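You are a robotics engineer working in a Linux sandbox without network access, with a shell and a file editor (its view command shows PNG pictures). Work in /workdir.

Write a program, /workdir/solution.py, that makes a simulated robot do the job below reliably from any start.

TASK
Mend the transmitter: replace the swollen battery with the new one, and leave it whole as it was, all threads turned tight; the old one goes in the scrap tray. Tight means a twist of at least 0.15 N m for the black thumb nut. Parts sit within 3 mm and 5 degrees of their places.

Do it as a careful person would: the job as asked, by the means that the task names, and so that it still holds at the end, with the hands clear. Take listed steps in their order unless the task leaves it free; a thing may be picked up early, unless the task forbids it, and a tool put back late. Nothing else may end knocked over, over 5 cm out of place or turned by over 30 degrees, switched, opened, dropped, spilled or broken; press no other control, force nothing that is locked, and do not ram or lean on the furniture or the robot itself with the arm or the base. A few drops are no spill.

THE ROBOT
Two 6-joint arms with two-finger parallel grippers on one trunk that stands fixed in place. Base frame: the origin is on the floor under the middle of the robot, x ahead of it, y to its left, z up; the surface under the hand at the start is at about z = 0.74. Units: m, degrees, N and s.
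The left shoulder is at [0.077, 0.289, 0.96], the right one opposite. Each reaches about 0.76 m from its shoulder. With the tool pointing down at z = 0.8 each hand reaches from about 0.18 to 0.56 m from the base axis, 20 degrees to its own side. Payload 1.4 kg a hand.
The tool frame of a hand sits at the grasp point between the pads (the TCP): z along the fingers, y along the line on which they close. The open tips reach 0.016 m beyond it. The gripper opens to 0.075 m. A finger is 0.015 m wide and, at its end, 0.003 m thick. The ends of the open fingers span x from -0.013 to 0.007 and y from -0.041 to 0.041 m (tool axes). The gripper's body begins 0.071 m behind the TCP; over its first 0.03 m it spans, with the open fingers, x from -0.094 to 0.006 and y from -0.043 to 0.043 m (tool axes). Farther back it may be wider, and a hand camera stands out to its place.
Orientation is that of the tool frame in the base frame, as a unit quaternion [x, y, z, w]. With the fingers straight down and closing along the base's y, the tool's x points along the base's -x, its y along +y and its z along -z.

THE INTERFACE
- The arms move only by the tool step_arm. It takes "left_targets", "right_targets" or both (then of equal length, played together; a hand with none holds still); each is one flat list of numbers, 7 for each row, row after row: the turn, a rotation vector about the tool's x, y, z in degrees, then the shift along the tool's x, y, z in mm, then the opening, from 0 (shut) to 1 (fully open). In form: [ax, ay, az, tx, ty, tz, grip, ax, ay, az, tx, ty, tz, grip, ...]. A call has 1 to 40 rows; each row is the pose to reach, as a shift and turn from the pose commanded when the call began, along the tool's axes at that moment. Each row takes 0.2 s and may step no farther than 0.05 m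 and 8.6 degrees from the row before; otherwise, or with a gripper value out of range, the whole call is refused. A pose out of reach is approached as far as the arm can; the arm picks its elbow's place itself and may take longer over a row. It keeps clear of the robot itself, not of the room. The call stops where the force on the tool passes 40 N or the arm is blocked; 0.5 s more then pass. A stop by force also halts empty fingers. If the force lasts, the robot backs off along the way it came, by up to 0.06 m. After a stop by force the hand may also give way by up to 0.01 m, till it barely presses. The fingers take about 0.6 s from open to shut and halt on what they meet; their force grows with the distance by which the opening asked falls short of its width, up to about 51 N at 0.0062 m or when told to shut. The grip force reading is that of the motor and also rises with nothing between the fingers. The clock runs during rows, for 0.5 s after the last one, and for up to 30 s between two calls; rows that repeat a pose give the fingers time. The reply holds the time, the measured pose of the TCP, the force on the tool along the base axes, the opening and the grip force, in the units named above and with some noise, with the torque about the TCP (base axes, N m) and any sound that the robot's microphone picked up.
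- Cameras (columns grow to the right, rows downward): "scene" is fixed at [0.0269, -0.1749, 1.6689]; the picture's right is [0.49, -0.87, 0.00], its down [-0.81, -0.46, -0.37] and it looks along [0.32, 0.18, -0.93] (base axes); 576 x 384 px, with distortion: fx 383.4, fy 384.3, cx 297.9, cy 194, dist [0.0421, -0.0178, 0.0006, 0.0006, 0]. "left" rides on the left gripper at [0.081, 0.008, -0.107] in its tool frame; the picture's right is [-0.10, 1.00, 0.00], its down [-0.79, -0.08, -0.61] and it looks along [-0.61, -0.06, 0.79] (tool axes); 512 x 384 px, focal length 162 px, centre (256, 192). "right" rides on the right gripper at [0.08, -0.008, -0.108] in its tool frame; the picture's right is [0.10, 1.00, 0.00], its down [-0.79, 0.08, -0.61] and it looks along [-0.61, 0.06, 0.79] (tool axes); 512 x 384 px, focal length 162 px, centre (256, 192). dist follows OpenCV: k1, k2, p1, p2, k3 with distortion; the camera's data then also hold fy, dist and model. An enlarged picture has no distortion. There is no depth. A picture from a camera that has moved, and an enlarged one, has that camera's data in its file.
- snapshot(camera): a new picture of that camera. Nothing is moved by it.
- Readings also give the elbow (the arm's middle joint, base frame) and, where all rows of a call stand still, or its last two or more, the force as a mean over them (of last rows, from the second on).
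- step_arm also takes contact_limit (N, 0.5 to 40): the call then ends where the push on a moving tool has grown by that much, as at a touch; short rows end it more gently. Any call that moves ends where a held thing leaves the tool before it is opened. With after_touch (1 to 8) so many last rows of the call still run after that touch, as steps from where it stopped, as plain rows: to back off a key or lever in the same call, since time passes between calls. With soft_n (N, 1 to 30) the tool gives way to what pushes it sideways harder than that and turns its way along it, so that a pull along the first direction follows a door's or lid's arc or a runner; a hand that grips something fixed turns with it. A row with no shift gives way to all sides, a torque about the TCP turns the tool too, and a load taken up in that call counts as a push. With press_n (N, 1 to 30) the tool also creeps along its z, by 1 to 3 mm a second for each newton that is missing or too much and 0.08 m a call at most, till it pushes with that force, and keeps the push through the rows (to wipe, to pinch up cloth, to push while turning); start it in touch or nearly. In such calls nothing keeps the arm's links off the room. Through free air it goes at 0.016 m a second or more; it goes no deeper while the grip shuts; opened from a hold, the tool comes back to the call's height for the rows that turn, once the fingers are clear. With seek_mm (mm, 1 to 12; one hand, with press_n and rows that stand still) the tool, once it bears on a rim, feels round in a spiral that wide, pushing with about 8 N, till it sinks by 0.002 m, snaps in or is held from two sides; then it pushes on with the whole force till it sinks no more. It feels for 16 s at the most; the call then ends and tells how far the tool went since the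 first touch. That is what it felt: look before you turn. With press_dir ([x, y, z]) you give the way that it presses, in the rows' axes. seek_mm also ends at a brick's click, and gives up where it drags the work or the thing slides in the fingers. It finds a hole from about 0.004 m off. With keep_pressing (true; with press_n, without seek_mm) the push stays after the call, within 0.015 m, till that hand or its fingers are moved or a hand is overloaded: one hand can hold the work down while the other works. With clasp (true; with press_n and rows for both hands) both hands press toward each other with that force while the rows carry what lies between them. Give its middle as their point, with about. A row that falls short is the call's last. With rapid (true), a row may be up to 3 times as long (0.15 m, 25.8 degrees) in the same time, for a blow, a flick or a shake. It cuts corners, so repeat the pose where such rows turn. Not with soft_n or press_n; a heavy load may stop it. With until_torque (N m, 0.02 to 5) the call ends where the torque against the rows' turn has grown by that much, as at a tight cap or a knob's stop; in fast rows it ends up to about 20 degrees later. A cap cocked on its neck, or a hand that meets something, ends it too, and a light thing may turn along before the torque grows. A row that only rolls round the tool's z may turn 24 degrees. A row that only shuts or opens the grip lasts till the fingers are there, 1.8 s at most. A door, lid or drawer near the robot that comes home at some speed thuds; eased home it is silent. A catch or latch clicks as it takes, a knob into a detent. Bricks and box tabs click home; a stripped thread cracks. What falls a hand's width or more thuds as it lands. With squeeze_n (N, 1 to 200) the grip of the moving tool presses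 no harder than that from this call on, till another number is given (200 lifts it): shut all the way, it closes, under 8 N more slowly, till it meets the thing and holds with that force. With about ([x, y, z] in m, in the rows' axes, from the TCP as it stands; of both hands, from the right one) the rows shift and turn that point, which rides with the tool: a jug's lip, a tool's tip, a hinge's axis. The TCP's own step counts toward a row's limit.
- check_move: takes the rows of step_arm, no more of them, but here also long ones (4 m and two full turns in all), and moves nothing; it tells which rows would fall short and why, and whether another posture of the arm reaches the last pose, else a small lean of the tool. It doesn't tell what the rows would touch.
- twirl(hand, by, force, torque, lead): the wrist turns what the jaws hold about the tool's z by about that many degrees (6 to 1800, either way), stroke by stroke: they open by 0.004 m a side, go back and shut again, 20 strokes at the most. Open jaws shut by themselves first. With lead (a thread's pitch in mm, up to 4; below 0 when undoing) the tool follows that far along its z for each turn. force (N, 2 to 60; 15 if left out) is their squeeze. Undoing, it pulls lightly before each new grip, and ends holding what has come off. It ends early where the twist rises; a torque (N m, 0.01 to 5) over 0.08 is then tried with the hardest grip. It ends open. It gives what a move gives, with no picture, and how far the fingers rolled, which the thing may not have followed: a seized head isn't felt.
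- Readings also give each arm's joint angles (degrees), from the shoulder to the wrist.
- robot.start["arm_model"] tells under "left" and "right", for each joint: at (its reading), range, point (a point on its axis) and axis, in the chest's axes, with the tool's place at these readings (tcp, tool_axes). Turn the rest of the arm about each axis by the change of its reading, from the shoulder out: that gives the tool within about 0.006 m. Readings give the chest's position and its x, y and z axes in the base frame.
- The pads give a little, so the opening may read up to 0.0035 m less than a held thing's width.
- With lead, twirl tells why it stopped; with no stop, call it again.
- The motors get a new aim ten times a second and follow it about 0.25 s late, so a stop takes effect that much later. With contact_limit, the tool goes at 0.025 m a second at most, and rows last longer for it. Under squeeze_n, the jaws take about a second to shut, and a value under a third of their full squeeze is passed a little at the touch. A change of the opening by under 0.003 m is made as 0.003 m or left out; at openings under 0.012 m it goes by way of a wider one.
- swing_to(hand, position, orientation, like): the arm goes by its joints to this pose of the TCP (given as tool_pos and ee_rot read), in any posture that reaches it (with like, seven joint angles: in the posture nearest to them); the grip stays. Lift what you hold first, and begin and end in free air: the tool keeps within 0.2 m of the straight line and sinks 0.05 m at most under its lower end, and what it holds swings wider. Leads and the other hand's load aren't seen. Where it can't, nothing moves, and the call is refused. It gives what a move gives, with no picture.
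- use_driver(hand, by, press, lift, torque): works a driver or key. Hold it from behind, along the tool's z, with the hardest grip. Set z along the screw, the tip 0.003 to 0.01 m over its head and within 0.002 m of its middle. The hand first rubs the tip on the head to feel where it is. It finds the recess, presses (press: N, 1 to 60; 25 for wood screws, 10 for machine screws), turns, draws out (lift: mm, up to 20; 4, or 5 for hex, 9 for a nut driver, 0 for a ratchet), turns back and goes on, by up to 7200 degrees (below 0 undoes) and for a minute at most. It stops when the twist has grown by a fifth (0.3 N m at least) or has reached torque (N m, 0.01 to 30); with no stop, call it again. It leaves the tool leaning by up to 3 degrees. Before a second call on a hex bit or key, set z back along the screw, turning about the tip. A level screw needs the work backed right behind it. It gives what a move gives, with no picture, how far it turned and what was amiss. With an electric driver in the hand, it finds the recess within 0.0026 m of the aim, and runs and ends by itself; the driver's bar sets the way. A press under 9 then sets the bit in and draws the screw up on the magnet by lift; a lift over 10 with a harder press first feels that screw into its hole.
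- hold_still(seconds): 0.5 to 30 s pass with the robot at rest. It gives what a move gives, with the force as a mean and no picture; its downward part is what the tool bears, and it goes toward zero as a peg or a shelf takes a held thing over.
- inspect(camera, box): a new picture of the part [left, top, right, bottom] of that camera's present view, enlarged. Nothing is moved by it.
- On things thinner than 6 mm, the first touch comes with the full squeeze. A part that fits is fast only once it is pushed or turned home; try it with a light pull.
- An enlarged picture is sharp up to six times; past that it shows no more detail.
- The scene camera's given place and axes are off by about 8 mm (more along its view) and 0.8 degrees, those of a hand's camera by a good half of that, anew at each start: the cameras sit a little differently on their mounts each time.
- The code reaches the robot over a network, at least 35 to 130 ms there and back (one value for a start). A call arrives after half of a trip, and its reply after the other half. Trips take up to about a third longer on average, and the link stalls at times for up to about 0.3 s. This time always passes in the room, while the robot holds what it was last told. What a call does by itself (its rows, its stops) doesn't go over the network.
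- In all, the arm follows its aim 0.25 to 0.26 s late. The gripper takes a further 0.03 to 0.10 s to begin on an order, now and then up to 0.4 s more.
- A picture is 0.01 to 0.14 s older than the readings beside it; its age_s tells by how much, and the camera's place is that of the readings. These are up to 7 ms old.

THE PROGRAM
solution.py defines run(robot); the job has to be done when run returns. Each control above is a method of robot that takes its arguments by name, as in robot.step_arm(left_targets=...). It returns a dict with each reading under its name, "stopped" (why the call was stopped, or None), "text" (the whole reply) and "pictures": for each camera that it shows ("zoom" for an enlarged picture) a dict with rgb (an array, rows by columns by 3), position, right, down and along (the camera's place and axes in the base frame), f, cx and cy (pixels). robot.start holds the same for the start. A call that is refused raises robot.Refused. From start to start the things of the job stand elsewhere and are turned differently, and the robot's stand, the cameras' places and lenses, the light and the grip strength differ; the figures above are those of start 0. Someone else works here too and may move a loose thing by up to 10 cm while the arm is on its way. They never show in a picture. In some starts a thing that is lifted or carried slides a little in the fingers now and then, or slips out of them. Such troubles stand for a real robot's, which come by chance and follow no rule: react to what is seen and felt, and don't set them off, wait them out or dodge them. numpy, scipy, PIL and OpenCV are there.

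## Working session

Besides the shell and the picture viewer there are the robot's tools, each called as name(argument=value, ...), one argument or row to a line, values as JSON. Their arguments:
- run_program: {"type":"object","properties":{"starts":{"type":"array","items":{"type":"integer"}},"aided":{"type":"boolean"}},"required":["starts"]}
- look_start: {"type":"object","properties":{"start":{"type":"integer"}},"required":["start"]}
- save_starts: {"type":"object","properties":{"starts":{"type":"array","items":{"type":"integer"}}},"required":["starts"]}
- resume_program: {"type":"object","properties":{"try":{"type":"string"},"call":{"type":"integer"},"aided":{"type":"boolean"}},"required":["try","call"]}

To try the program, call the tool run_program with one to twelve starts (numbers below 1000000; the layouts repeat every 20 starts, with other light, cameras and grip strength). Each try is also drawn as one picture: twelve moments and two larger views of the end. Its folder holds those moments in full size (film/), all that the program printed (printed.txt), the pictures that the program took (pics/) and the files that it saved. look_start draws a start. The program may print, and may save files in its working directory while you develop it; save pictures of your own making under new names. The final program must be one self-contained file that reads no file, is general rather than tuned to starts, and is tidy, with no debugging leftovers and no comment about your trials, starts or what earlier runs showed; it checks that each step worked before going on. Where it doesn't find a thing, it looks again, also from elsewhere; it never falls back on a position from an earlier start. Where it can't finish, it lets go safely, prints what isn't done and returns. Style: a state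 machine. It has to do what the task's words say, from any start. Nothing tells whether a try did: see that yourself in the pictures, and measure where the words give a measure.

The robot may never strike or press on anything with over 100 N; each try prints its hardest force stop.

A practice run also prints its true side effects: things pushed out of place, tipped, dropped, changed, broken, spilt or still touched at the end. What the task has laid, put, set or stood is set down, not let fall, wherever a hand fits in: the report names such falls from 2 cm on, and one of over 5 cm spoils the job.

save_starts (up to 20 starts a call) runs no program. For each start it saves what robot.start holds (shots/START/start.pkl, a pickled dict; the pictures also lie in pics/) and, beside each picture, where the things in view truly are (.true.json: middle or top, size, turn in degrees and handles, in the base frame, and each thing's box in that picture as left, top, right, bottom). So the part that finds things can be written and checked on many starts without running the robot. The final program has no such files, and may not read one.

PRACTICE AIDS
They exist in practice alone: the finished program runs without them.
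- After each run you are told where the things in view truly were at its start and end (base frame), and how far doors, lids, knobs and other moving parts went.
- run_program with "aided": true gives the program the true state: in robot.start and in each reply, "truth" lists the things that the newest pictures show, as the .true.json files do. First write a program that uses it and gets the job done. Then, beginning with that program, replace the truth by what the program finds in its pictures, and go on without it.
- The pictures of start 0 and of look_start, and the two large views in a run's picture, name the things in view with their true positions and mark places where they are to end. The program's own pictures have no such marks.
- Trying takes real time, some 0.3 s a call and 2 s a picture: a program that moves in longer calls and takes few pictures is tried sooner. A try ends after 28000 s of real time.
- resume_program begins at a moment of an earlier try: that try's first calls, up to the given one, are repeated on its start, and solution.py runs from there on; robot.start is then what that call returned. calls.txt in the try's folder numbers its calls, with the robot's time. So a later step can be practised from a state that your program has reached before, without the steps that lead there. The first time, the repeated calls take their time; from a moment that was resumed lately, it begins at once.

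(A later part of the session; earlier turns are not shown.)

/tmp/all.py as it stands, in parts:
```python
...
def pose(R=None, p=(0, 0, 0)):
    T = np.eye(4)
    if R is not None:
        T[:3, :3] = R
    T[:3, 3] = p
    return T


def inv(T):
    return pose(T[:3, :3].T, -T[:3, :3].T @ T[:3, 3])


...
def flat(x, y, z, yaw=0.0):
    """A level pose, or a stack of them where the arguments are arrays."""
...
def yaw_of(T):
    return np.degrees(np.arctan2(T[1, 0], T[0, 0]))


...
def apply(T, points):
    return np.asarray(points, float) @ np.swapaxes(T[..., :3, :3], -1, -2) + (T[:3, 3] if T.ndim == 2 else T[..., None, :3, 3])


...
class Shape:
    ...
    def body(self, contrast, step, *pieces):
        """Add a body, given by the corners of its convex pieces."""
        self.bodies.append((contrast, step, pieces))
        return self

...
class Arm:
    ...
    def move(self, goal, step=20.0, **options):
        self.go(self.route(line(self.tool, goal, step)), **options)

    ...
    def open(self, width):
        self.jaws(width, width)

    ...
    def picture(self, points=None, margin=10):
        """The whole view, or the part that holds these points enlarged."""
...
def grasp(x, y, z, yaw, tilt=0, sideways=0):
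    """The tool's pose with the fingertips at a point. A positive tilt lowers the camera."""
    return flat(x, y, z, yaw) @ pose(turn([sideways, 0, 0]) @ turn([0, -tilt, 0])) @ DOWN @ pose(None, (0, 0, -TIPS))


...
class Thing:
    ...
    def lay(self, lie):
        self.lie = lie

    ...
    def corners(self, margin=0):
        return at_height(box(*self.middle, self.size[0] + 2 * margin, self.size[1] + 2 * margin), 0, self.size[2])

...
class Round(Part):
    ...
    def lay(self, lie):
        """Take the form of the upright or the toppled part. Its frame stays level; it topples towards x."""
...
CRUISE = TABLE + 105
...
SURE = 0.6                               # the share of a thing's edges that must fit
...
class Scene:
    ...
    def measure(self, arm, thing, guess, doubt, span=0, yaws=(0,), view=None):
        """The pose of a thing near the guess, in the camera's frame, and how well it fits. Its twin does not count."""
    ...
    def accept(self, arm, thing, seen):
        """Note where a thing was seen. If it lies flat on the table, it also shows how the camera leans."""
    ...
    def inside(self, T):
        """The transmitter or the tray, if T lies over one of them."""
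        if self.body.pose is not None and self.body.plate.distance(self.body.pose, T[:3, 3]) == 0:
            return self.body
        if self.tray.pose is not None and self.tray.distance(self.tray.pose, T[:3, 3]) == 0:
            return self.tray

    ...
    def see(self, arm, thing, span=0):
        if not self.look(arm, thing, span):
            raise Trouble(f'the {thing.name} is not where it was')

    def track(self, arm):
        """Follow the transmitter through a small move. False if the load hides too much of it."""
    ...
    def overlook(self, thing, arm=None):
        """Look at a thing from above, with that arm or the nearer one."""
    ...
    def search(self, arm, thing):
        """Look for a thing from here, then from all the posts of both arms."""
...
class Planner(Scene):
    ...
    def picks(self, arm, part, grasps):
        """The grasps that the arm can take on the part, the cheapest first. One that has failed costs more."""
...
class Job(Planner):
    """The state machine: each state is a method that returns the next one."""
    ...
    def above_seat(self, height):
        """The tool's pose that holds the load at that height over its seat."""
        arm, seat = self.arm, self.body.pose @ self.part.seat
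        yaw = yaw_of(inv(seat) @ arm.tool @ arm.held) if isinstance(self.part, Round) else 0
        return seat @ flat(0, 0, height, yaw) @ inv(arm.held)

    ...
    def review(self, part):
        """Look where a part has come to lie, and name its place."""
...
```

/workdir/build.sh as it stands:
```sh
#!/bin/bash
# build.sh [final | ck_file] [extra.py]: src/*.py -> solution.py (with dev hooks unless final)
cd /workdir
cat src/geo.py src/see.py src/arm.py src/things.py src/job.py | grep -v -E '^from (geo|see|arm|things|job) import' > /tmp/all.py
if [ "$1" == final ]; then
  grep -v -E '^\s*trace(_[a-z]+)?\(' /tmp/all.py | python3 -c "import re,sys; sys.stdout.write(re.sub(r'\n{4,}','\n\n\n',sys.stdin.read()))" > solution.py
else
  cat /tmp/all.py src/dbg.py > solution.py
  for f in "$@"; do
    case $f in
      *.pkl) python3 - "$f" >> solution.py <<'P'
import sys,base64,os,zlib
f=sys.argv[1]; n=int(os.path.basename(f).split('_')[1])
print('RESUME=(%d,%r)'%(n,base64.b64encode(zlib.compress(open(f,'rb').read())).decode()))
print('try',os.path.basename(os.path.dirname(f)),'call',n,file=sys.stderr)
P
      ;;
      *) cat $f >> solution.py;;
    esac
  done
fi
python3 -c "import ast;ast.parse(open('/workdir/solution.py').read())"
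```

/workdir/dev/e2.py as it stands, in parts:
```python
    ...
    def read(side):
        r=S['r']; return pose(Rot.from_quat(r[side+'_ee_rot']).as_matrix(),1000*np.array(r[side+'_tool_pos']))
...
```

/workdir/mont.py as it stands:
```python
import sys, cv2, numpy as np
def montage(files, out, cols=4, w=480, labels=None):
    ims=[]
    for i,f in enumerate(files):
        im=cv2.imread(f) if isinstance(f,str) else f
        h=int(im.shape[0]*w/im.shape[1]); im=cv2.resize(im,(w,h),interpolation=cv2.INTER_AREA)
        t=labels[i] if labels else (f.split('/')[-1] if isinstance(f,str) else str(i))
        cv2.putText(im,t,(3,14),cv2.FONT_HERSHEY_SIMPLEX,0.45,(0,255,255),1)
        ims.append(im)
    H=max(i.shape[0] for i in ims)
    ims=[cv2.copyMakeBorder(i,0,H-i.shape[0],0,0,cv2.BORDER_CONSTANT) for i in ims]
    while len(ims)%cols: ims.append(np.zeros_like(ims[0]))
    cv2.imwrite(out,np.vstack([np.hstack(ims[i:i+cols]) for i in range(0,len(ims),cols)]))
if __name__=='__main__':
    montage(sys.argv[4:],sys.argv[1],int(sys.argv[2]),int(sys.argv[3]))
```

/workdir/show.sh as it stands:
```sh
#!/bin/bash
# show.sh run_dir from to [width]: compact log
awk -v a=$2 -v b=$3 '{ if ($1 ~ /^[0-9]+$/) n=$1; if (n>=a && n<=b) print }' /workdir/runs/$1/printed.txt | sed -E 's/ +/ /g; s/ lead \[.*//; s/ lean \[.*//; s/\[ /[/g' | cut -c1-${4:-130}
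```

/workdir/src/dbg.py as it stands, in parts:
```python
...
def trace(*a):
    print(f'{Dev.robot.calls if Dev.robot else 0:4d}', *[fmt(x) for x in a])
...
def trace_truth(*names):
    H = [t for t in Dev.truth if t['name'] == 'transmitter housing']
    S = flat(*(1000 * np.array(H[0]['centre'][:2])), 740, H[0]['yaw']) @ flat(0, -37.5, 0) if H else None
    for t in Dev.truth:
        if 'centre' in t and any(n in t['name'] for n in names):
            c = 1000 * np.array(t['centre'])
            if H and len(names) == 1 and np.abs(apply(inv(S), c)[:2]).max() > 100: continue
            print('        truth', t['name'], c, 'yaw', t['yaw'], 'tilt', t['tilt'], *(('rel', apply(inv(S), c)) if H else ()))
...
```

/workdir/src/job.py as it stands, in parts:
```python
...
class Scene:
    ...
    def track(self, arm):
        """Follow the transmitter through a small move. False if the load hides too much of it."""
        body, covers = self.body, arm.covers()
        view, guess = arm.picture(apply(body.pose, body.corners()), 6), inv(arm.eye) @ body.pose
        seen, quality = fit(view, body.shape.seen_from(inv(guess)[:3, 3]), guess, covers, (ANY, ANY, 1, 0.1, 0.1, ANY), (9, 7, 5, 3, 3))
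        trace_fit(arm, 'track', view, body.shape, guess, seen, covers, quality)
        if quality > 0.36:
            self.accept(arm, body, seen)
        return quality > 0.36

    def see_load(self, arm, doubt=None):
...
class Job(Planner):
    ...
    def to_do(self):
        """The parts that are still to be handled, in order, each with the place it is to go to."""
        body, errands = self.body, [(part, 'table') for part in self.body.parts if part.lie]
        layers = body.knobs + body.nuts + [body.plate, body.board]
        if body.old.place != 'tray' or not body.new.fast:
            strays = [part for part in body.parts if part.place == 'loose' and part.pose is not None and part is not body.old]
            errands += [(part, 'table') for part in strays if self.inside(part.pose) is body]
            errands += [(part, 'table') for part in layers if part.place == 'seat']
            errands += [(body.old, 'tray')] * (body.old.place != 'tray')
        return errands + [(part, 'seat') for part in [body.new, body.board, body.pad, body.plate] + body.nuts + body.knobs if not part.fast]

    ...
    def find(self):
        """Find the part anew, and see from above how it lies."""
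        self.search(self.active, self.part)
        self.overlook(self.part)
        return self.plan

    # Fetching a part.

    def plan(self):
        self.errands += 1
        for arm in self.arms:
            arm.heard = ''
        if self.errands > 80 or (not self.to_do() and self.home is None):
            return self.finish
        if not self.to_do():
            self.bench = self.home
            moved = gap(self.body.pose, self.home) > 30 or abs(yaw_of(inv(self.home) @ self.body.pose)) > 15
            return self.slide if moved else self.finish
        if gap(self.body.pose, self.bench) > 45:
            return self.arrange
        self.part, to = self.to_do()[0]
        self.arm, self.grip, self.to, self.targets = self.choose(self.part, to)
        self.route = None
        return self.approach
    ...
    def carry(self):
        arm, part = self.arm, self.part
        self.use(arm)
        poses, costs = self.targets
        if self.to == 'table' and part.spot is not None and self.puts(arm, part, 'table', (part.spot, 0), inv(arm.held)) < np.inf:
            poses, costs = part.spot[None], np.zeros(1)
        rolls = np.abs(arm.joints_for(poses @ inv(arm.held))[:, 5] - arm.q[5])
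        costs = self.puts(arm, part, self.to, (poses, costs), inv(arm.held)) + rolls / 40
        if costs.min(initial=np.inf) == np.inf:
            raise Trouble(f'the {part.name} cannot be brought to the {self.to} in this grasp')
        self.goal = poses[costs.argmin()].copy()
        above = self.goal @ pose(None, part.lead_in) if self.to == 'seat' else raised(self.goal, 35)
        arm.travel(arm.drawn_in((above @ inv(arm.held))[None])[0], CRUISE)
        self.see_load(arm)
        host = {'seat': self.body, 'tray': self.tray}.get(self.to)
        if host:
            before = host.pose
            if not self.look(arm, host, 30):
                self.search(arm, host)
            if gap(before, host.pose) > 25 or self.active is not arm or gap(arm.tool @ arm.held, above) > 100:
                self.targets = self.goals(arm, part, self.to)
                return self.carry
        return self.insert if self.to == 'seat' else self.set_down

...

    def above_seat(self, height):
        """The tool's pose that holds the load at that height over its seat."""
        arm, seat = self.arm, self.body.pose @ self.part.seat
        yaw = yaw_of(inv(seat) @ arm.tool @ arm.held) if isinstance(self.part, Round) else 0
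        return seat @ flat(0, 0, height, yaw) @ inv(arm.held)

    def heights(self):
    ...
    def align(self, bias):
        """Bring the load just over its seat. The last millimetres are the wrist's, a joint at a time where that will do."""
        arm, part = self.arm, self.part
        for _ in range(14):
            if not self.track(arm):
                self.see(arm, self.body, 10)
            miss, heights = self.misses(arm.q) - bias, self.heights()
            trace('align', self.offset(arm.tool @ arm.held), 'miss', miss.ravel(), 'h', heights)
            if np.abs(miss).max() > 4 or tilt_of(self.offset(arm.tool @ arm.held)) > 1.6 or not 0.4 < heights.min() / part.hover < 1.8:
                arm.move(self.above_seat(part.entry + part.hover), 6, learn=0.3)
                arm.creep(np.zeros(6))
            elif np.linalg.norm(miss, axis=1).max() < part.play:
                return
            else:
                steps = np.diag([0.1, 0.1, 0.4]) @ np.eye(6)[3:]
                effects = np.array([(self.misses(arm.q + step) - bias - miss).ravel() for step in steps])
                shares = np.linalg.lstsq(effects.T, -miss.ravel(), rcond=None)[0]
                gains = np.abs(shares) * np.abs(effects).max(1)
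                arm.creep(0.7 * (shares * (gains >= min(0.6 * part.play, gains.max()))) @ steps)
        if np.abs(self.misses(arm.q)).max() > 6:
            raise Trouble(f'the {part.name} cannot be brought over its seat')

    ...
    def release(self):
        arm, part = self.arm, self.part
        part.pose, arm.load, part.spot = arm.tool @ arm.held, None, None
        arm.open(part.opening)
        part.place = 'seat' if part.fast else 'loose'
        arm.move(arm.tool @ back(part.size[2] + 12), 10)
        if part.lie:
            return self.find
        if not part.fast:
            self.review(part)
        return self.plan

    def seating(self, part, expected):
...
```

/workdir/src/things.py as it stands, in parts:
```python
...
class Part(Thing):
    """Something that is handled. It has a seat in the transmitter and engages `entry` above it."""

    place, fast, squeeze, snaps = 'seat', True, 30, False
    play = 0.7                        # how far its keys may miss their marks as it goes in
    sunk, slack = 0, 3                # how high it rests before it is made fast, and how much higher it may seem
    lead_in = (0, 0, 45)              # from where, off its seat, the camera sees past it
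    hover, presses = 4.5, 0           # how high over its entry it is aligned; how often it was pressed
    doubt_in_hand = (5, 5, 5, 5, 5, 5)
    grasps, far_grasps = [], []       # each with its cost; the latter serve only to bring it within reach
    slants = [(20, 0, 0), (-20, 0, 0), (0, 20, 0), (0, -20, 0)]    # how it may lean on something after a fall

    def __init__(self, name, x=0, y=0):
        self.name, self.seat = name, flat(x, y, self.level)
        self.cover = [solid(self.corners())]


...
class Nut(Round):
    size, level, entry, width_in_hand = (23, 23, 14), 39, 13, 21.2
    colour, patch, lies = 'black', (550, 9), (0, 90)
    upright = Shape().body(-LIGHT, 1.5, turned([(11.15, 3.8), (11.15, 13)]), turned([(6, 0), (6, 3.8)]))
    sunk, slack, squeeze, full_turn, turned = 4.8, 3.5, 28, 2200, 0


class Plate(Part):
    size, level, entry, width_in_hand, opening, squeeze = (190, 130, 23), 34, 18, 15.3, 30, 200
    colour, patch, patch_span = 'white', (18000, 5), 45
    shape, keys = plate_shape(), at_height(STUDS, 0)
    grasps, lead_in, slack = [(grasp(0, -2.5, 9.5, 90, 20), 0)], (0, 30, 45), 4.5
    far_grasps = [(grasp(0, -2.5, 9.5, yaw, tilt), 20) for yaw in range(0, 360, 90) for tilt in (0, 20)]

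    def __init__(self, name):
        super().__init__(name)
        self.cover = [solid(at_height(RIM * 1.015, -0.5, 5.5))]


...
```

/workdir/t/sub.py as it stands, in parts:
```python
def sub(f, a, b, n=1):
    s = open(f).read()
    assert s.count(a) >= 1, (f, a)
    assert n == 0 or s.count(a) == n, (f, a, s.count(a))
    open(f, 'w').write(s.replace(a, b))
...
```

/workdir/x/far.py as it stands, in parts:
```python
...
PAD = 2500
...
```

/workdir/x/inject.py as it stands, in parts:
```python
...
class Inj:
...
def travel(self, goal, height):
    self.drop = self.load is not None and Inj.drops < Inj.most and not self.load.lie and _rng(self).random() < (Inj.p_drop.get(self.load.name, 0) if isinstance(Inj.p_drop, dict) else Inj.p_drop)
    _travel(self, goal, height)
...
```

View /workdir/m.png

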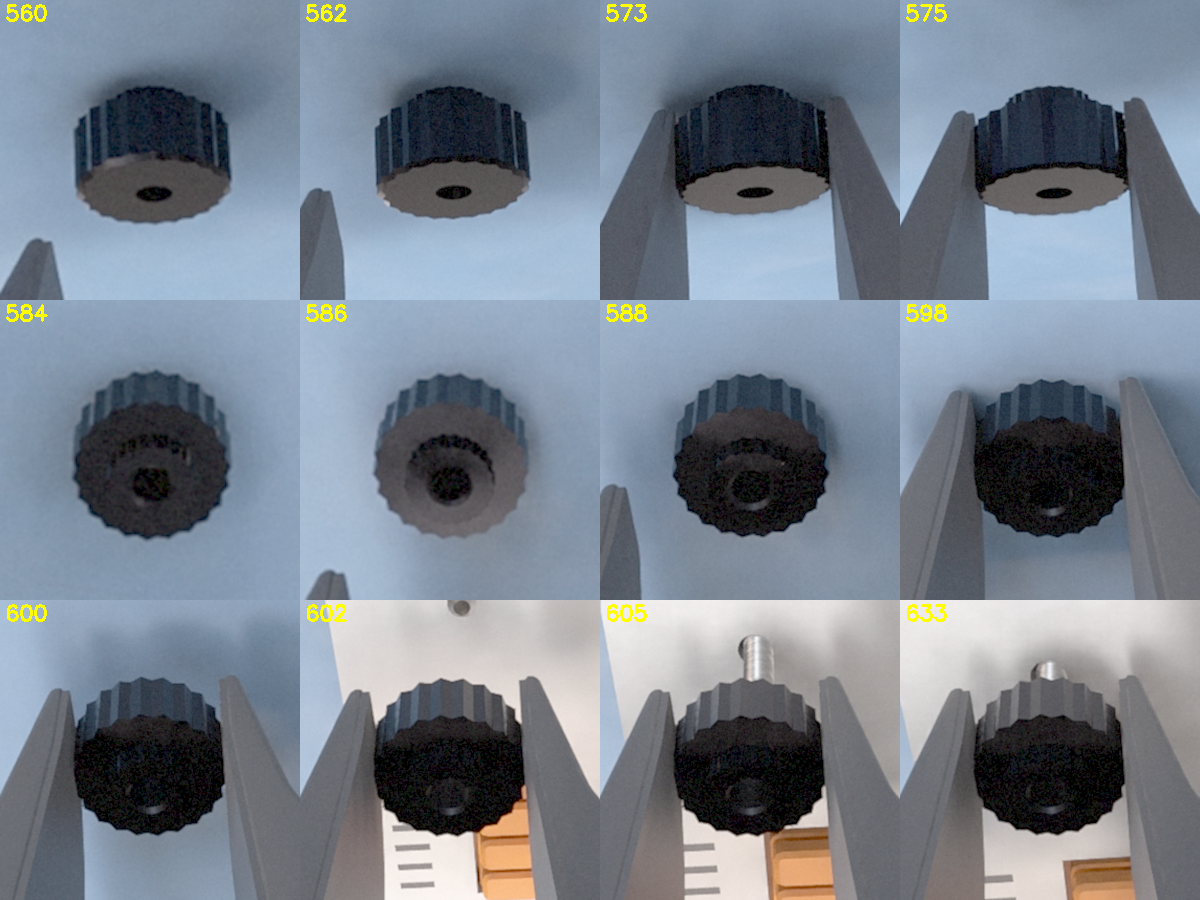

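```bash
cd /workdir && ./show.sh 039_start118 443 520 150 | grep -v -E "^ ?[0-9]+ \. " | grep -v "fit track" | head -60; echo ......; ./show.sh 039_start113 700 760 150 | grep -v -E "^ ?[0-9]+ \. " | grep -v -E "fit track|align" | head -40
```

```text
 443 fit face plate q=1.00 d [-1.3 2.3 0.6] [0.5 -0.1 0.3] at [399.8 520.4 739.9 y-29.6 t0.7]
 443 == plan t=598 cpu=74 face plate table
 443 plan face plate seat 13.85 left [-0.0 -8.0 24.5 y-90.0 t20.0] seat
 443 == approach t=598 cpu=74 face plate seat
 445 fit face plate q=1.00 d [-0.2 -2.4 -1.3] [-0.2 0.8 -0.2] at [397.9 518.0 738.7 y-29.8 t0.8]
 445 == pick t=603 cpu=74 face plate seat
 447 fit face plate q=1.00 d [-0.1 0.4 0.1] [0.1 0. -0.2] at [399.0 518.1 740.1 y-30.0 t0.1]
 451 == lift t=610 cpu=74 face plate seat
 453 fit face plate q=1.00 d [-0.7 0.8 0.1] [-0.1 -0.2 0.3] at [395.0 516.4 761.7 y-29.9 t0.8]
 453 == carry t=612 cpu=74 face plate seat
 455 fit face plate q=0.97 d [0.1 -0.1 -4. ] [-0.5 -0.3 -0.2] at [374.9 306.6 813.3 y-117.9 t1.1]
 456 fit transmitter q=0.94 d [1.5 1.7 -1.3] [-0.4 -1. -0.3] at [351.9 319.8 738.7 y-118.2 t1.1]
 456 == insert t=617 cpu=75 face plate seat
 458 fit face plate q=1.00 d [0. 0. -0.] [0. 0. -0.] at [352.1 320.1 802.0 y-118.1 t0.3]
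 459 align [1.8 0.1 27.7 y-0.0 t0.3] miss [5.1 -4.6 6.3 -6.4] h [9.8 9.9]
 462 align [1.4 -2.0 21.3 y-0.0 t0.4] miss [2.6 -3.6 3.2 -4.6] h [3.4 3.8]
 465 align [1.4 -1.9 21.7 y0.0 t0.3] miss [2.7 -3.8 3.4 -4.6] h [3.7 4.1]
 468 align [1.9 -1.4 21.0 y-0.3 t0.4] miss [2.7 -2.5 3.4 -4.1] h [2.8 3.5]
 471 align [0.9 -2.1 21.1 y0.1 t0.5] miss [2.1 -3.8 2.7 -4.5] h [3.1 3.6]
 474 align [1.1 -0.6 21.7 y-0.0 t0.2] miss [2.3 -2.3 2.9 -3.3] h [3.5 4. ]
 476 align [-0.8 1.1 22.1 y0.1 t0.4] miss [0.7 -0.9 0.9 -1.2] h [4.1 3.6]
 478 align [-0.8 1.1 22.1 y0.1 t0.4] miss [0.7 -1. 0.9 -1.3] h [4.2 3.6]
 480 align [-0.8 1.1 22.1 y0.0 t0.4] miss [0.7 -1. 0.9 -1.3] h [4.1 3.7]
 482 align [-2.0 2.9 22.4 y0.0 t0.9] miss [-0.5 0.7 -0.4 0.7] h [4.4 3.4]
 484 align [-2.0 2.7 22.4 y0.0 t0.8] miss [-0.4 0.6 -0.4 0.5] h [4.4 3.4]
 486 align [-0.9 1.1 22.1 y0.0 t0.4] miss [0.6 -1. 0.9 -1.3] h [4. 3.7]
 488 align [-1.1 1.4 22.1 y0.0 t0.5] miss [0.3 -0.6 0.5 -0.9] h [4.1 3.6]
 490 align [-1.0 1.4 22.1 y0.0 t0.5] miss [0.4 -0.6 0.6 -0.9] h [4.1 3.5]
 truth white face plate [354. 322. 806.] yaw -117.0 tilt 1 rel [-1.1 2.2 66. ]
 498 fit face plate q=1.00 d [0. -0. -0.] [-0. -0. -0.] at [351.4 320.8 787.8 y-118.2 t0.9]
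 499 dipped [1.0 -0.5 13.6 y0.0 t0.9] [-4.7 -3.3]
 truth white face plate [351. 322. 798.] yaw -117.0 tilt 2 rel [0.3 -0.5 58. ]
 508 sunk [1.7 1.3 0.0 y4.4 t0.2]
 truth white face plate [352. 322. 785.] yaw -117.0 tilt 0 rel [-0.2 0.4 45. ]
 509 == release t=646 cpu=76 face plate seat
 512 fit face plate q=0.97 d [0.4 1.8 1.1] [0.9 0.6 4.8] at [353.4 321.7 775.1 y-118.1 t1.1]
 512 seating face plate [0.4 1.8 1.1] [0.9 0.6 4.8]
 truth white face plate [352. 322. 786.] yaw -117.0 tilt 0 rel [-0.2 0.4 46. ]
 513 fit face plate q=0.97 d [-1.3 0.6 1. ] [1. 0.3 0.5] at [353.4 321.7 775.1 y-118.1 t1.1]
 513 == plan t=649 cpu=77 face plate seat
 513 plan face plate seat 13.53 left [-0.0 -8.0 24.5 y-90.0 t20.0] seat
 513 == approach t=649 cpu=77 face plate seat
 515 fit face plate q=0.99 d [0.4 -0.1 -0.2] [-0.1 0. -0.1] at [353.2 321.4 774.9 y-118.2 t1.0]
 515 == pick t=651 cpu=77 face plate seat
 517 fit face plate q=0.97 d [1.2 0.3 -0.3] [-0. 0. -0.1] at [352.9 320.2 774.6 y-118.3 t0.9]
......
 705 fit thumb nut q=1.00 d [0. -0. -0.1] [0. -0. -0.] at [286.5 240.2 792.0 y-4.0 t0.4]
 706 dipped [1.0 0.7 12.9 y-0.0 t0.4] [-0.1]
 truth black thumb nut [293. 231. 799.] yaw 164.0 tilt 179 rel [-59.2 -40.1 59. ]
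 710 fit thumb nut q=1.00 d [0. -0.1 -0.1] [0. -0. -0.] at [285.1 240.5 795.0 y-4.1 t0.7]
 truth black thumb nut [294. 232. 803.] yaw 163.0 tilt 178 rel [-60.3 -39.2 63. ]
 742 fit thumb nut q=1.00 d [-0. -0. -0.] [0. -0. -0.] at [286.2 243.1 787.9 y-4.9 t1.7]
 743 dipped [-1.1 0.3 8.5 y-0.0 t1.6] [-4.5]
 truth black thumb nut [293. 233. 795.] yaw 163.0 tilt 178 rel [-61.2 -40.3 55. ]
 751 sunk [-0.9 1.2 -0.6 y0.0 t0.5]
 truth black thumb nut [293. 233. 786.] yaw 162.0 tilt 179 rel [-61.2 -40.3 46. ]
 752 == release t=810 cpu=57 thumb nut seat
 755 fit transmitter q=0.97 d [1.3 -0.2 0.2] [0.1 -0.3 -0.3] at [325.2 177.8 740.2 y-90.9 t0.3]
 756 fit thumb nut q=0.87 d [-3.6 2.3 -0.7] [-0. -0. 0.] at [288.4 244.4 783.1 y-90.9 t0.0]
 756 seating thumb nut [0.3 1.6 -3.2] [-0. -0. -0.]
 truth black thumb nut [293. 233. 786.] yaw 162.0 tilt 180 rel [-61.2 -40.3 46. ]
 757 fit thumb nut q=0.95 d [0.3 -0.5 -0.1] [0. 0. -0.] at [287.4 241.2 778.3 y-5.4 t0.5]
 757 == plan t=812 cpu=58 thumb nut seat
 757 plan thumb nut seat 12.00 left [-0.0 -0.0 16.0 y-90.0 t0.0] seat
 757 == approach t=812 cpu=58 thumb nut seat
 759 fit thumb nut q=0.85 d [9.5 -6.7 1.8] [0. 0. 0.] at [296.3 233.6 780.1 y-5.4 t0.5]
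 759 == pick t=821 cpu=58 thumb nut seat
```

```bash
cd /workdir && cat t/sub.py; grep -h "fit track" runs/039_*/printed.txt runs/036*/printed.txt runs/033*/printed.txt | sed -E 's/\[ +/[/g; s/ +/ /g' | python3 -c "
import sys,re
import numpy as np
R=[]
for l in sys.stdin:
    m=re.search(r'q=([\d.]+) d \[([^]]*)\] \[([^]]*)\]',l); q=float(m[1]); d=np.array(m[2].split(),float); r=np.array(m[3].split(),float)
    R.append((q,np.hypot(d[0],d[1]),abs(r[2])))
R=np.array(R); print(len(R))
for lo,hi in ((0,.2),(.2,.36),(.36,.45),(.45,.6),(.6,.8),(.8,1.01)):
    s=R[(R[:,0]>lo)&(R[:,0]<=hi)]
    if len(s): print(lo,hi,len(s),'shift',np.percentile(s[:,1],[50,90,99,100]).round(1),'yaw',np.percentile(s[:,2],[50,90,99,100]).round(1))
print(R[(R[:,0]>.36)&(R[:,2]>1.5)].round(2))
"
```

```text
def sub(f, a, b, n=1):
    s = open(f).read()
    assert s.count(a) >= 1, (f, a)
    assert n == 0 or s.count(a) == n, (f, a, s.count(a))
    open(f, 'w').write(s.replace(a, b))
G, S, A, J, T, D = ('/workdir/src/%s.py' % n for n in ('geo', 'see', 'arm', 'job', 'things', 'dbg'))
1090
0 0.2 3 shift [5.8 7.6 8.  8.1] yaw [5.3 6.7 7.  7. ]
0.2 0.36 5 shift [3.3 4.9 5.  5.1] yaw [3.4 7.  7.2 7.2]
0.36 0.45 2 shift [1.1 1.5 1.6 1.6] yaw [2.4 4.2 4.7 4.7]
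0.45 0.6 14 shift [0.6 1.2 1.8 1.8] yaw [0.  1.6 3.3 3.5]
0.6 0.8 41 shift [0.6 1.4 1.9 2.1] yaw [0.1 0.2 0.3 0.3]
0.8 1.01 1023 shift [0.4 1.1 1.9 3. ] yaw [0.1 0.2 0.3 0.4]
[[0.42 1.56 4.7 ]
 [0.46 1.84 3.5 ]
 [0.48 0.85 2.1 ]]
```

```bash
cd /workdir && cat > /tmp/e.py <<'E'
exec(open('/workdir/t/sub.py').read())
sub(J,'''        if quality > 0.36:
            self.accept(arm, body, seen)
        return quality > 0.36
''','''        followed = quality > (0.36 if abs(yaw_of(inv(guess) @ seen)) < 1.2 else SURE)
        if followed:
            self.accept(arm, body, seen)
        return followed
''')
sub(J,'''    def above_seat(self, height):
        """The tool's pose that holds the load at that height over its seat."""
        arm, seat = self.arm, self.body.pose @ self.part.seat
        yaw = yaw_of(inv(seat) @ arm.tool @ arm.held) if isinstance(self.part, Round) else 0
        return seat @ flat(0, 0, height, yaw) @ inv(arm.held)
''','''    def above_seat(self, height, aside=0):
        """The tool's pose that holds the load at that height over its seat."""
        arm, seat = self.arm, self.body.pose @ self.part.seat
        yaw = yaw_of(inv(seat) @ arm.tool @ arm.held) if isinstance(self.part, Round) else 0
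        return seat @ flat(0, aside, height, yaw) @ inv(arm.held)
''')
sub(J,'''            if not self.track(arm):
                self.see(arm, self.body, 10)
''','''            if not self.track(arm):
                arm.move(self.above_seat(part.entry + 12, part.aside / 2), 6)
                self.see(arm, self.body, 10)
''')
sub(J,"above = self.goal @ pose(None, part.lead_in) if","above = self.goal @ flat(0, part.aside, 45) if")
sub(T,"    lead_in = (0, 0, 45)              # from where, off its seat, the camera sees past it","    aside = 0                         # how far off its seat it is held for the camera to see past it")
sub(T,"grasps, lead_in, slack = [(grasp(0, -2.5, 9.5, 90, 20), 0)], (0, 30, 45), 4.5","grasps, aside, slack = [(grasp(0, -2.5, 9.5, 90, 20), 0)], 30, 4.5")
sub(T,'''    sunk, slack, squeeze, full_turn, turned = 4.8, 3.5, 28, 2200, 0
''','''    sunk, slack, squeeze, full_turn, turned = 4.8, 3.5, 28, 2200, 0
    low_views = [(grasp(0, 0, 4, yaw, tilt) @ pose(None, (0, 0, -15)), 42 - tilt) for yaw in range(0, 360, 30) for tilt in (36, 42)]
''')
sub(T,'''    place, fast, squeeze, snaps = 'seat', True, 30, False
''','''    place, fast, squeeze, snaps = 'seat', True, 30, False
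    unsure = False                    # whether it may be upside down
''')
sub(J,"body, errands = self.body, [(part, 'table') for part in self.body.parts if part.lie]","body, errands = self.body, [(part, 'table') for part in self.body.parts if part.lie or part.unsure]")
sub(J,'''        self.overlook(self.part)
        return self.plan
''','''        self.overlook(self.part)
        return self.examine if isinstance(self.part, Nut) and not self.part.lie else self.plan

    def examine(self):
        """Only a look from low down shows on which end a nut stands. If there is no room for that, it is moved first."""
        arm, nut = self.active, self.part
        views = [] if self.inside(nut.pose) else self.picks(arm, nut, nut.low_views)
        nut.unsure = not views and not nut.unsure
        if views:
            arm.grip = 50
            arm.travel(nut.pose @ views[0][1], CRUISE)
            view, fits = arm.picture(apply(nut.pose, nut.corners(10)), 6), []
            for lie in (0, 180):
                nut.lay(lie)
                fits.append(self.measure(arm, nut, nut.pose, nut.doubt, 15, view=view)[1])
            trace('ends', fits)
            trace_truth('nut', '-')
            nut.lay(180 * (fits[1] > fits[0]))
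        return self.plan
''')
sub(J,'''        if part.lie:
            return self.find
        if not part.fast:
            self.review(part)
        return self.plan
''','''        if part.lie or part.unsure:
            return self.find
        if not part.fast:
            self.review(part)
        part.unsure = isinstance(part, Nut) and self.to == 'seat' and part.place == 'loose'
        return self.plan
''')
E
python3 /tmp/e.py; ls runs/039_start113/ck_057* runs/039_start113/ck_058*
cat > x/nutdrop.py <<'E'
Inj.p_drop = {'thumb nut': 0.6}; Inj.most = 6; Inj.p_move = 0; PAD = 2500
def to_do(self):
    K = self.body.nuts[:1]
    e = [(k, 'table') for k in K if k.lie or k.unsure]
    if Inj.drops < Inj.most: return e + [(k, 'table') for k in K]
    return e + [(k, 'seat') for k in K if k.place != 'seat']
Job.to_do = to_do
STOP = lambda job, name: job.troubles >= 6 + Inj.drops or job.errands > 50
E
./build.sh runs/039_start113/ck_0579_find.pkl x/inject.py x/nutdrop.py
```

```text
runs/039_start113/ck_0573_lift.pkl
runs/039_start113/ck_0575_carry.pkl
runs/039_start113/ck_0577_recover.pkl
runs/039_start113/ck_0579_find.pkl
runs/039_start113/ck_0584_approach.pkl
runs/039_start113/ck_0584_plan.pkl
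runs/039_start113/ck_0586_pick.pkltry 039_start113 call 579
```

resume_program(
  try="039_start113",
  call=579,
  aided=true,
)

```text
start 113: the program ran to its end; ended at 1207 s after 398 calls; force stops 0; side effects: none; picture: runs/040_start113/film.png
truly, at the start (base frame, m): transmitter housing middle [0.368, 0.163, 0.766], turned -96.0 degrees; screen board middle [0.33, 0.167, 0.774], turned -96.0 degrees; orange key pad middle [0.299, 0.171, 0.776], turned -96.0 degrees; white face plate middle [0.33, 0.167, 0.785], turned -96.0 degrees; new battery middle [0.48, -0.013, 0.749], turned -156.0 degrees; black thumb nut middle [0.297, 0.233, 0.786], turned -96.0 degrees; black thumb nut middle [0.284, 0.11, 0.786], turned -96.0 degrees; blue stick knob middle [0.352, 0.223, 0.79], turned -96.0 degrees; blue stick knob middle [0.34, 0.108, 0.79], turned -96.0 degrees; scrap top [0.268, -0.049, 0.744], turned -91.0 degrees; scrap tray middle [0.268, -0.049, 0.754], turned -91.0 degrees; leaflet middle [0.688, -0.045, 0.873], turned -82.0 degrees
truly, at the end (base frame, m): transmitter housing middle [0.364, 0.164, 0.766], turned -96.0 degrees; screen board middle [0.326, 0.168, 0.774], turned -96.0 degrees; orange key pad middle [0.294, 0.171, 0.776], turned -96.0 degrees; white face plate middle [0.326, 0.168, 0.786], turned -96.0 degrees; black thumb nut middle [0.293, 0.234, 0.791], turned 170.0 degrees; black thumb nut middle [0.514, 0.194, 0.747], turned 4.0 degrees; blue stick knob middle [0.517, 0.252, 0.749], turned -95.0 degrees; swollen battery middle [0.272, -0.048, 0.753], turned -154.0 degrees; scrap top [0.275, -0.046, 0.744], turned -91.0 degrees; scrap tray middle [0.275, -0.046, 0.754], turned -91.0 degrees
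```

```bash
cd /workdir && grep -E "INJECT|ends|== (examine|report|finish|find)|truth black|^[a-z_]+: " runs/040_start113/printed.txt | grep -v "514. 194" | sed -E 's/ +/ /g; s/rel .*//' | cut -c1-120 | head -90
```

```text
 579 == find t=0 cpu=2 thumb nut table
 584 == examine t=713 cpu=6 thumb nut table
 586 ends [0.5828072998301537, 0.9846153846153847]
 truth black thumb nut [520. 460. 747.] yaw 170.0 tilt 180 
 611 == find t=752 cpu=8 thumb nut table
 616 == examine t=754 cpu=8 thumb nut table
 618 ends [0.49837225589328815, 0.83575442841512]
 truth black thumb nut [338. 383. 747.] yaw -105.0 tilt 180 
 645 == find t=795 cpu=11 thumb nut table
 672 == find t=826 cpu=17 thumb nut table
 701 == find t=863 cpu=22 thumb nut table
 706 == examine t=871 cpu=26 thumb nut table
 708 ends [0.8739644009901522, 0.6326341530923095]
 truth black thumb nut [377. 322. 747.] yaw -101.0 tilt 0 
 741 INJECT drop thumb nut 2
 truth black thumb nut [345. 325. 747.] yaw -105.0 tilt 0 
carry: the thumb nut has left the fingers
 746 == find t=918 cpu=29 thumb nut table
 751 == examine t=920 cpu=29 thumb nut table
 753 ends [0.0, 0.0]
 truth black thumb nut [345. 325. 747.] yaw -105.0 tilt 0 
 765 INJECT drop thumb nut 2
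 truth black thumb nut [352. 327. 747.] yaw -106.0 tilt 0 
carry: the thumb nut has left the fingers
 770 == find t=945 cpu=30 thumb nut table
 775 == examine t=947 cpu=31 thumb nut table
 777 ends [0.0, 0.0]
 truth black thumb nut [352. 327. 747.] yaw -106.0 tilt 0 
 811 INJECT drop thumb nut 6
 truth black thumb nut [344. 322. 747.] yaw -109.0 tilt 0 
carry: the thumb nut has left the fingers
 816 == find t=996 cpu=33 thumb nut table
 821 == examine t=998 cpu=33 thumb nut table
 823 ends [0.0, 0.0]
 truth black thumb nut [344. 322. 747.] yaw -109.0 tilt 0 
 836 INJECT drop thumb nut 0
 truth black thumb nut [420. 240. 747.] yaw -117.0 tilt 0 
carry: the thumb nut has left the fingers
 841 == find t=1024 cpu=35 thumb nut table
pick: the thumb nut is not where it was
 858 == find t=1054 cpu=49 thumb nut table
 890 INJECT drop thumb nut 7
 truth black thumb nut [355. 306. 747.] yaw -125.0 tilt 0 
carry: the thumb nut has left the fingers
 895 == find t=1116 cpu=76 thumb nut table
 900 == examine t=1120 cpu=76 thumb nut table
 902 ends [0.7041306249717718, 0.5521159285932057]
 truth black thumb nut [355. 306. 747.] yaw -125.0 tilt 0 
 916 INJECT drop thumb nut 6
 truth black thumb nut [317. 324. 747.] yaw -131.0 tilt 0 
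carry: the thumb nut has left the fingers
 921 == find t=1154 cpu=78 thumb nut table
 926 == examine t=1159 cpu=79 thumb nut table
 928 ends [0.6715629566805063, 0.6374522851965552]
 truth black thumb nut [317. 324. 747.] yaw -131.0 tilt 0 
 truth black thumb nut [294. 233. 802.] yaw 169.0 tilt 0 
 truth black thumb nut [293. 234. 796.] yaw 169.0 tilt 1 
 truth black thumb nut [293. 234. 791.] yaw 170.0 tilt 0 
 truth black thumb nut [293. 234. 791.] yaw 170.0 tilt 0 
 975 == finish t=1200 cpu=81 thumb nut seat
 977 == report t=1207 cpu=81 thumb nut seat
```

```bash
cd /workdir/runs/040_start113 && python3 ../../mont.py ../../m.png 4 320 fit_0586* fit_0618* fit_0708* fit_0753* fit_0777* fit_0823* fit_0902* fit_0928* ; grep -E "^ ?(753|777|823|902|928|84[1-9]|85[0-9]) " printed.txt | sed -E 's/ +/ /g; s/ lean.*//' | cut -c1-150
```

```text
 753 fit thumb nut q=0.00 d [0. 0. 0.] [0. 0. 0.] at [345.1 323.2 745.8 y0.0 t0.0]
 753 fit thumb nut q=0.00 d [0. 0. 0.] [0. 0. 0.] at [345.1 323.2 745.8 y0.0 t0.0]
 753 ends [0.0, 0.0]
 753 == plan t=925 cpu=29 thumb nut table
 753 plan thumb nut table 13.85 left [-0.0 0.0 16.0 y180.0 t0.0] table
 753 == approach t=925 cpu=30 thumb nut table
 777 fit thumb nut q=0.00 d [0. 0. 0.] [0. 0. 0.] at [351.6 325.5 746.1 y-0.0 t0.0]
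 777 fit thumb nut q=0.00 d [0. 0. 0.] [0. 0. 0.] at [351.6 325.5 746.1 y-0.0 t0.0]
 777 ends [0.0, 0.0]
 777 == plan t=952 cpu=31 thumb nut table
 777 plan thumb nut table 13.85 left [-0.0 0.0 16.0 y180.0 t0.0] table
 777 == approach t=952 cpu=31 thumb nut table
 823 fit thumb nut q=0.00 d [0. 0. 0.] [0. 0. 0.] at [343.5 320.6 746.3 y-0.0 t0.0]
 823 fit thumb nut q=0.00 d [0. 0. 0.] [0. 0. 0.] at [343.5 320.6 746.3 y-0.0 t0.0]
 823 ends [0.0, 0.0]
 823 == plan t=1003 cpu=34 thumb nut table
 823 plan thumb nut table 13.85 left [-0.0 0.0 16.0 y180.0 t0.0] table
 823 == approach t=1003 cpu=34 thumb nut table
 841 . l t1024 [344.1 321.7 850.1 y-179.8 t1.3] F [-0.6 -0.6 -0.4] Mz 0.02 w49.8 lead [-0.07 -0.38 -0.29 -0.05 -0.06 -0.09]
 841 == find t=1024 cpu=35 thumb nut table
 843 fit thumb nut q=0.23 d [15.7 3.3 -0.4] [ 0. -0. -0.] at [393.7 147.1 739.6 y-0.0 t0.0]
 843 fit thumb nut q=0.25 d [15.2 -2.8 -5.1] [0. 0. 3.] at [377.3 166.0 762.9 y3.0 t0.0]
 843 fit thumb nut q=0.32 d [ 1.9 19.7 17.1] [ 0. 0. 88.8] at [379.9 163.5 757.1 y88.8 t0.0]
 843 fit thumb nut q=0.32 d [-4.1 7.6 1.3] [-0. -0.1 -0.8] at [373.9 151.4 741.3 y-0.8 t0.1]
 843 fit thumb nut q=0.34 d [12.2 4.2 0.6] [ -0.1 0. 179.6] at [374.3 173.0 768.6 y179.6 t0.1]
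 843 fit thumb nut q=0.33 d [12.6 3.8 -0. ] [ 0.1 0. 179.4] at [374.7 172.5 768.0 y179.4 t0.1]
 844 fit thumb nut q=0.40 d [-18.2 3.7 -0.1] [ 0. -0. -3.] at [437.6 111.4 739.9 y-3.0 t0.0]
 844 fit thumb nut q=0.41 d [ -0.2 -14.8 -18. ] [ 0. -0. -0.] at [429.3 122.8 750.0 y-0.0 t0.0]
 844 fit thumb nut q=0.59 d [ -5.4 -12.5 -17.1] [ 0.1 -0. -179.2] at [450.4 95.3 722.9 y-179.2 t0.1]
 844 fit thumb nut q=0.49 d [-17.6 7.7 0.3] [ -0.1 -0. 179. ] at [438.2 115.5 740.3 y179.0 t0.0]
 844 fit thumb nut q=0.52 d [ 31.9 -14.1 -17.1] [-0. 0. 68.4] at [461.3 123.5 750.9 y68.4 t0.0]
 844 fit thumb nut q=0.40 d [ 31.3 -10.5 -16.8] [ 0. 0. -1.4] at [460.7 127.1 751.2 y-1.4 t0.0]
 845 fit thumb nut q=0.00 d [0. 0. 0.] [0. 0. 0.] at [369.1 68.6 740.0 y-0.0 t0.0]
 845 fit thumb nut q=0.39 d [-8.4 -2.7 1.3] [-0. -0. -3.] at [346.0 101.0 769.3 y-3.0 t0.0]
 845 fit thumb nut q=1.00 d [-0.8 27.5 18.3] [ -0. 0. 139.6] at [368.2 96.2 758.3 y139.6 t0.0]
 845 fit thumb nut q=1.00 d [-3.9 28.1 18.2] [ -0. -0. -43.4] at [365.2 96.7 758.2 y-43.4 t0.0]
 846 . l t1036 [390.5 82.0 890.6 y146.6 t0.3] F [-2.5 1.7 -0.3] Mz -0.05 w49.8 lead [-0.29 0.34 -0.1 0.22 -0.19 0.3 ]
 848 fit thumb nut q=0.36 d [-10. 5. 0.9] [-0. -0. 0.] at [412.9 128.3 740.9 y0.0 t0.0]
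 848 fit thumb nut q=0.32 d [ -1.1 3.9 -18.3] [-0. 0. 0.] at [411.0 128.6 749.7 y0.0 t0.0]
 848 fit thumb nut q=0.40 d [-13.9 0.2 -1.3] [-0. 0. 72.7] at [409.0 123.5 738.7 y72.7 t0.0]
 848 fit thumb nut q=0.85 d [-10.1 0.6 0.4] [ -0.1 -0.1 -91.1] at [412.8 124.0 740.4 y-91.1 t0.1]
 848 fit thumb nut q=0.64 d [-12.1 -0. 14.7] [ 0.9 -0.9 90.6] at [400.1 124.7 782.7 y90.6 t1.2]
 848 fit thumb nut q=0.83 d [ -2.3 -0.1 -17.4] [ -0.1 -0.2 -91.1] at [409.8 124.7 750.6 y-91.1 t0.2]
 848 == plan t=1036 cpu=46 thumb nut table
 848 plan thumb nut table 114.49 left [-0.0 0.0 16.0 y180.0 t0.0] table
 848 == approach t=1036 cpu=47 thumb nut table
 849 . l t1044 [413.8 122.9 796.8 y89.0 t0.5] F [ 0.2 -0.2 0.2] Mz 0.03 w36.9 lead [ 0.19 0.64 0.51 -0.18 -0.26 -0.51]
 850 fit thumb nut q=0.64 d [-2.3 19.7 0. ] [-0. -0. 12.4] at [432.5 125.9 740.4 y-78.7 t0.1]
 851 fit thumb nut q=0.33 d [ 2.2 36.5 -3.4] [ 0. -0.1 4.6] at [449.2 121.0 737.0 y-86.5 t0.2]
 851 == pick t=1044 cpu=48 thumb nut table
 852 . l t1047 [429.5 124.5 781.3 y101.2 t0.2] F [-4.9 1.7 2.3] Mz -0.04 w36.9 lead [ 0.62 1.46 -0.79 -0.52 0.2 -0.11]
 853 fit thumb nut q=0.48 d [ 2.2 -0.7 0. ] [ 0. -0. -8.] at [432.2 123.6 740.4 y-86.7 t0.1]
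 854 fit thumb nut q=0.58 d [ 5.1 10.5 0. ] [ 0. -0. -4.1] at [443.8 123.0 740.4 y-82.8 t0.1]
 854 == recover t=1047 cpu=49 thumb nut table
 855 . l t1049 [431.6 123.2 781.6 y101.1 t0.4] F [-2. 1.1 1.1] Mz 0.0 w48.9 lead [ 0.3 0.49 -0.46 0.07 -0.02 -0.14]
 856 . l t1051 [431.1 123.4 846.0 y101.0 t0.6] F [-0.7 0.1 -0.8] Mz -0.04 w48.9 lead [ 0.19 -0.65 -1.25 0.84 0.01 -0.1 ]
 857 . l t1054 [347.2 163.7 872.4 y154.0 t0.4] F [ 2.1 -1.5 0.3] Mz -0.03 w48.9 lead [ 0.22 -0.68 0.18 -0.06 0.12 0.64]
 858 fit transmitter q=1.00 d [-0.6 -0.2 6.2] [0.5 0.6 1.7] at [324.1 174.3 746.2 y-90.5 t0.8]
 858 == find t=1054 cpu=49 thumb nut table
 902 fit thumb nut q=0.70 d [ 5.2 -1.2 -5. ] [ 0. -0. 0.] at [359.0 300.0 736.7 y0.0 t0.1]
 902 fit thumb nut q=0.55 d [ 6.6 -3.9 -4.2] [-0. 0. 0.] at [360.3 297.3 737.5 y-0.0 t0.1]
 902 ends [0.7041306249717718, 0.5521159285932057]
 902 == plan t=1125 cpu=77 thumb nut table
 902 plan thumb nut table 13.88 left [-0.0 -0.0 16.0 y-90.0 t0.0] table
 902 == approach t=1125 cpu=77 thumb nut table
 928 fit thumb nut q=0.67 d [1.9 6.2 0.6] [-0. -0. -3.] at [318.1 323.6 740.7 y-3.0 t0.0]
 928 fit thumb nut q=0.64 d [ 9.6 -5. -1.4] [ 0. -0. 0.] at [325.8 312.4 738.7 y0.0 t0.1]
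 928 ends [0.6715629566805063, 0.6374522851965552]
 928 == plan t=1164 cpu=79 thumb nut table
 928 plan thumb nut seat 12.00 left [-0.0 0.0 16.0 y180.0 t0.0] seat
 928 == approach t=1164 cpu=79 thumb nut seat
```

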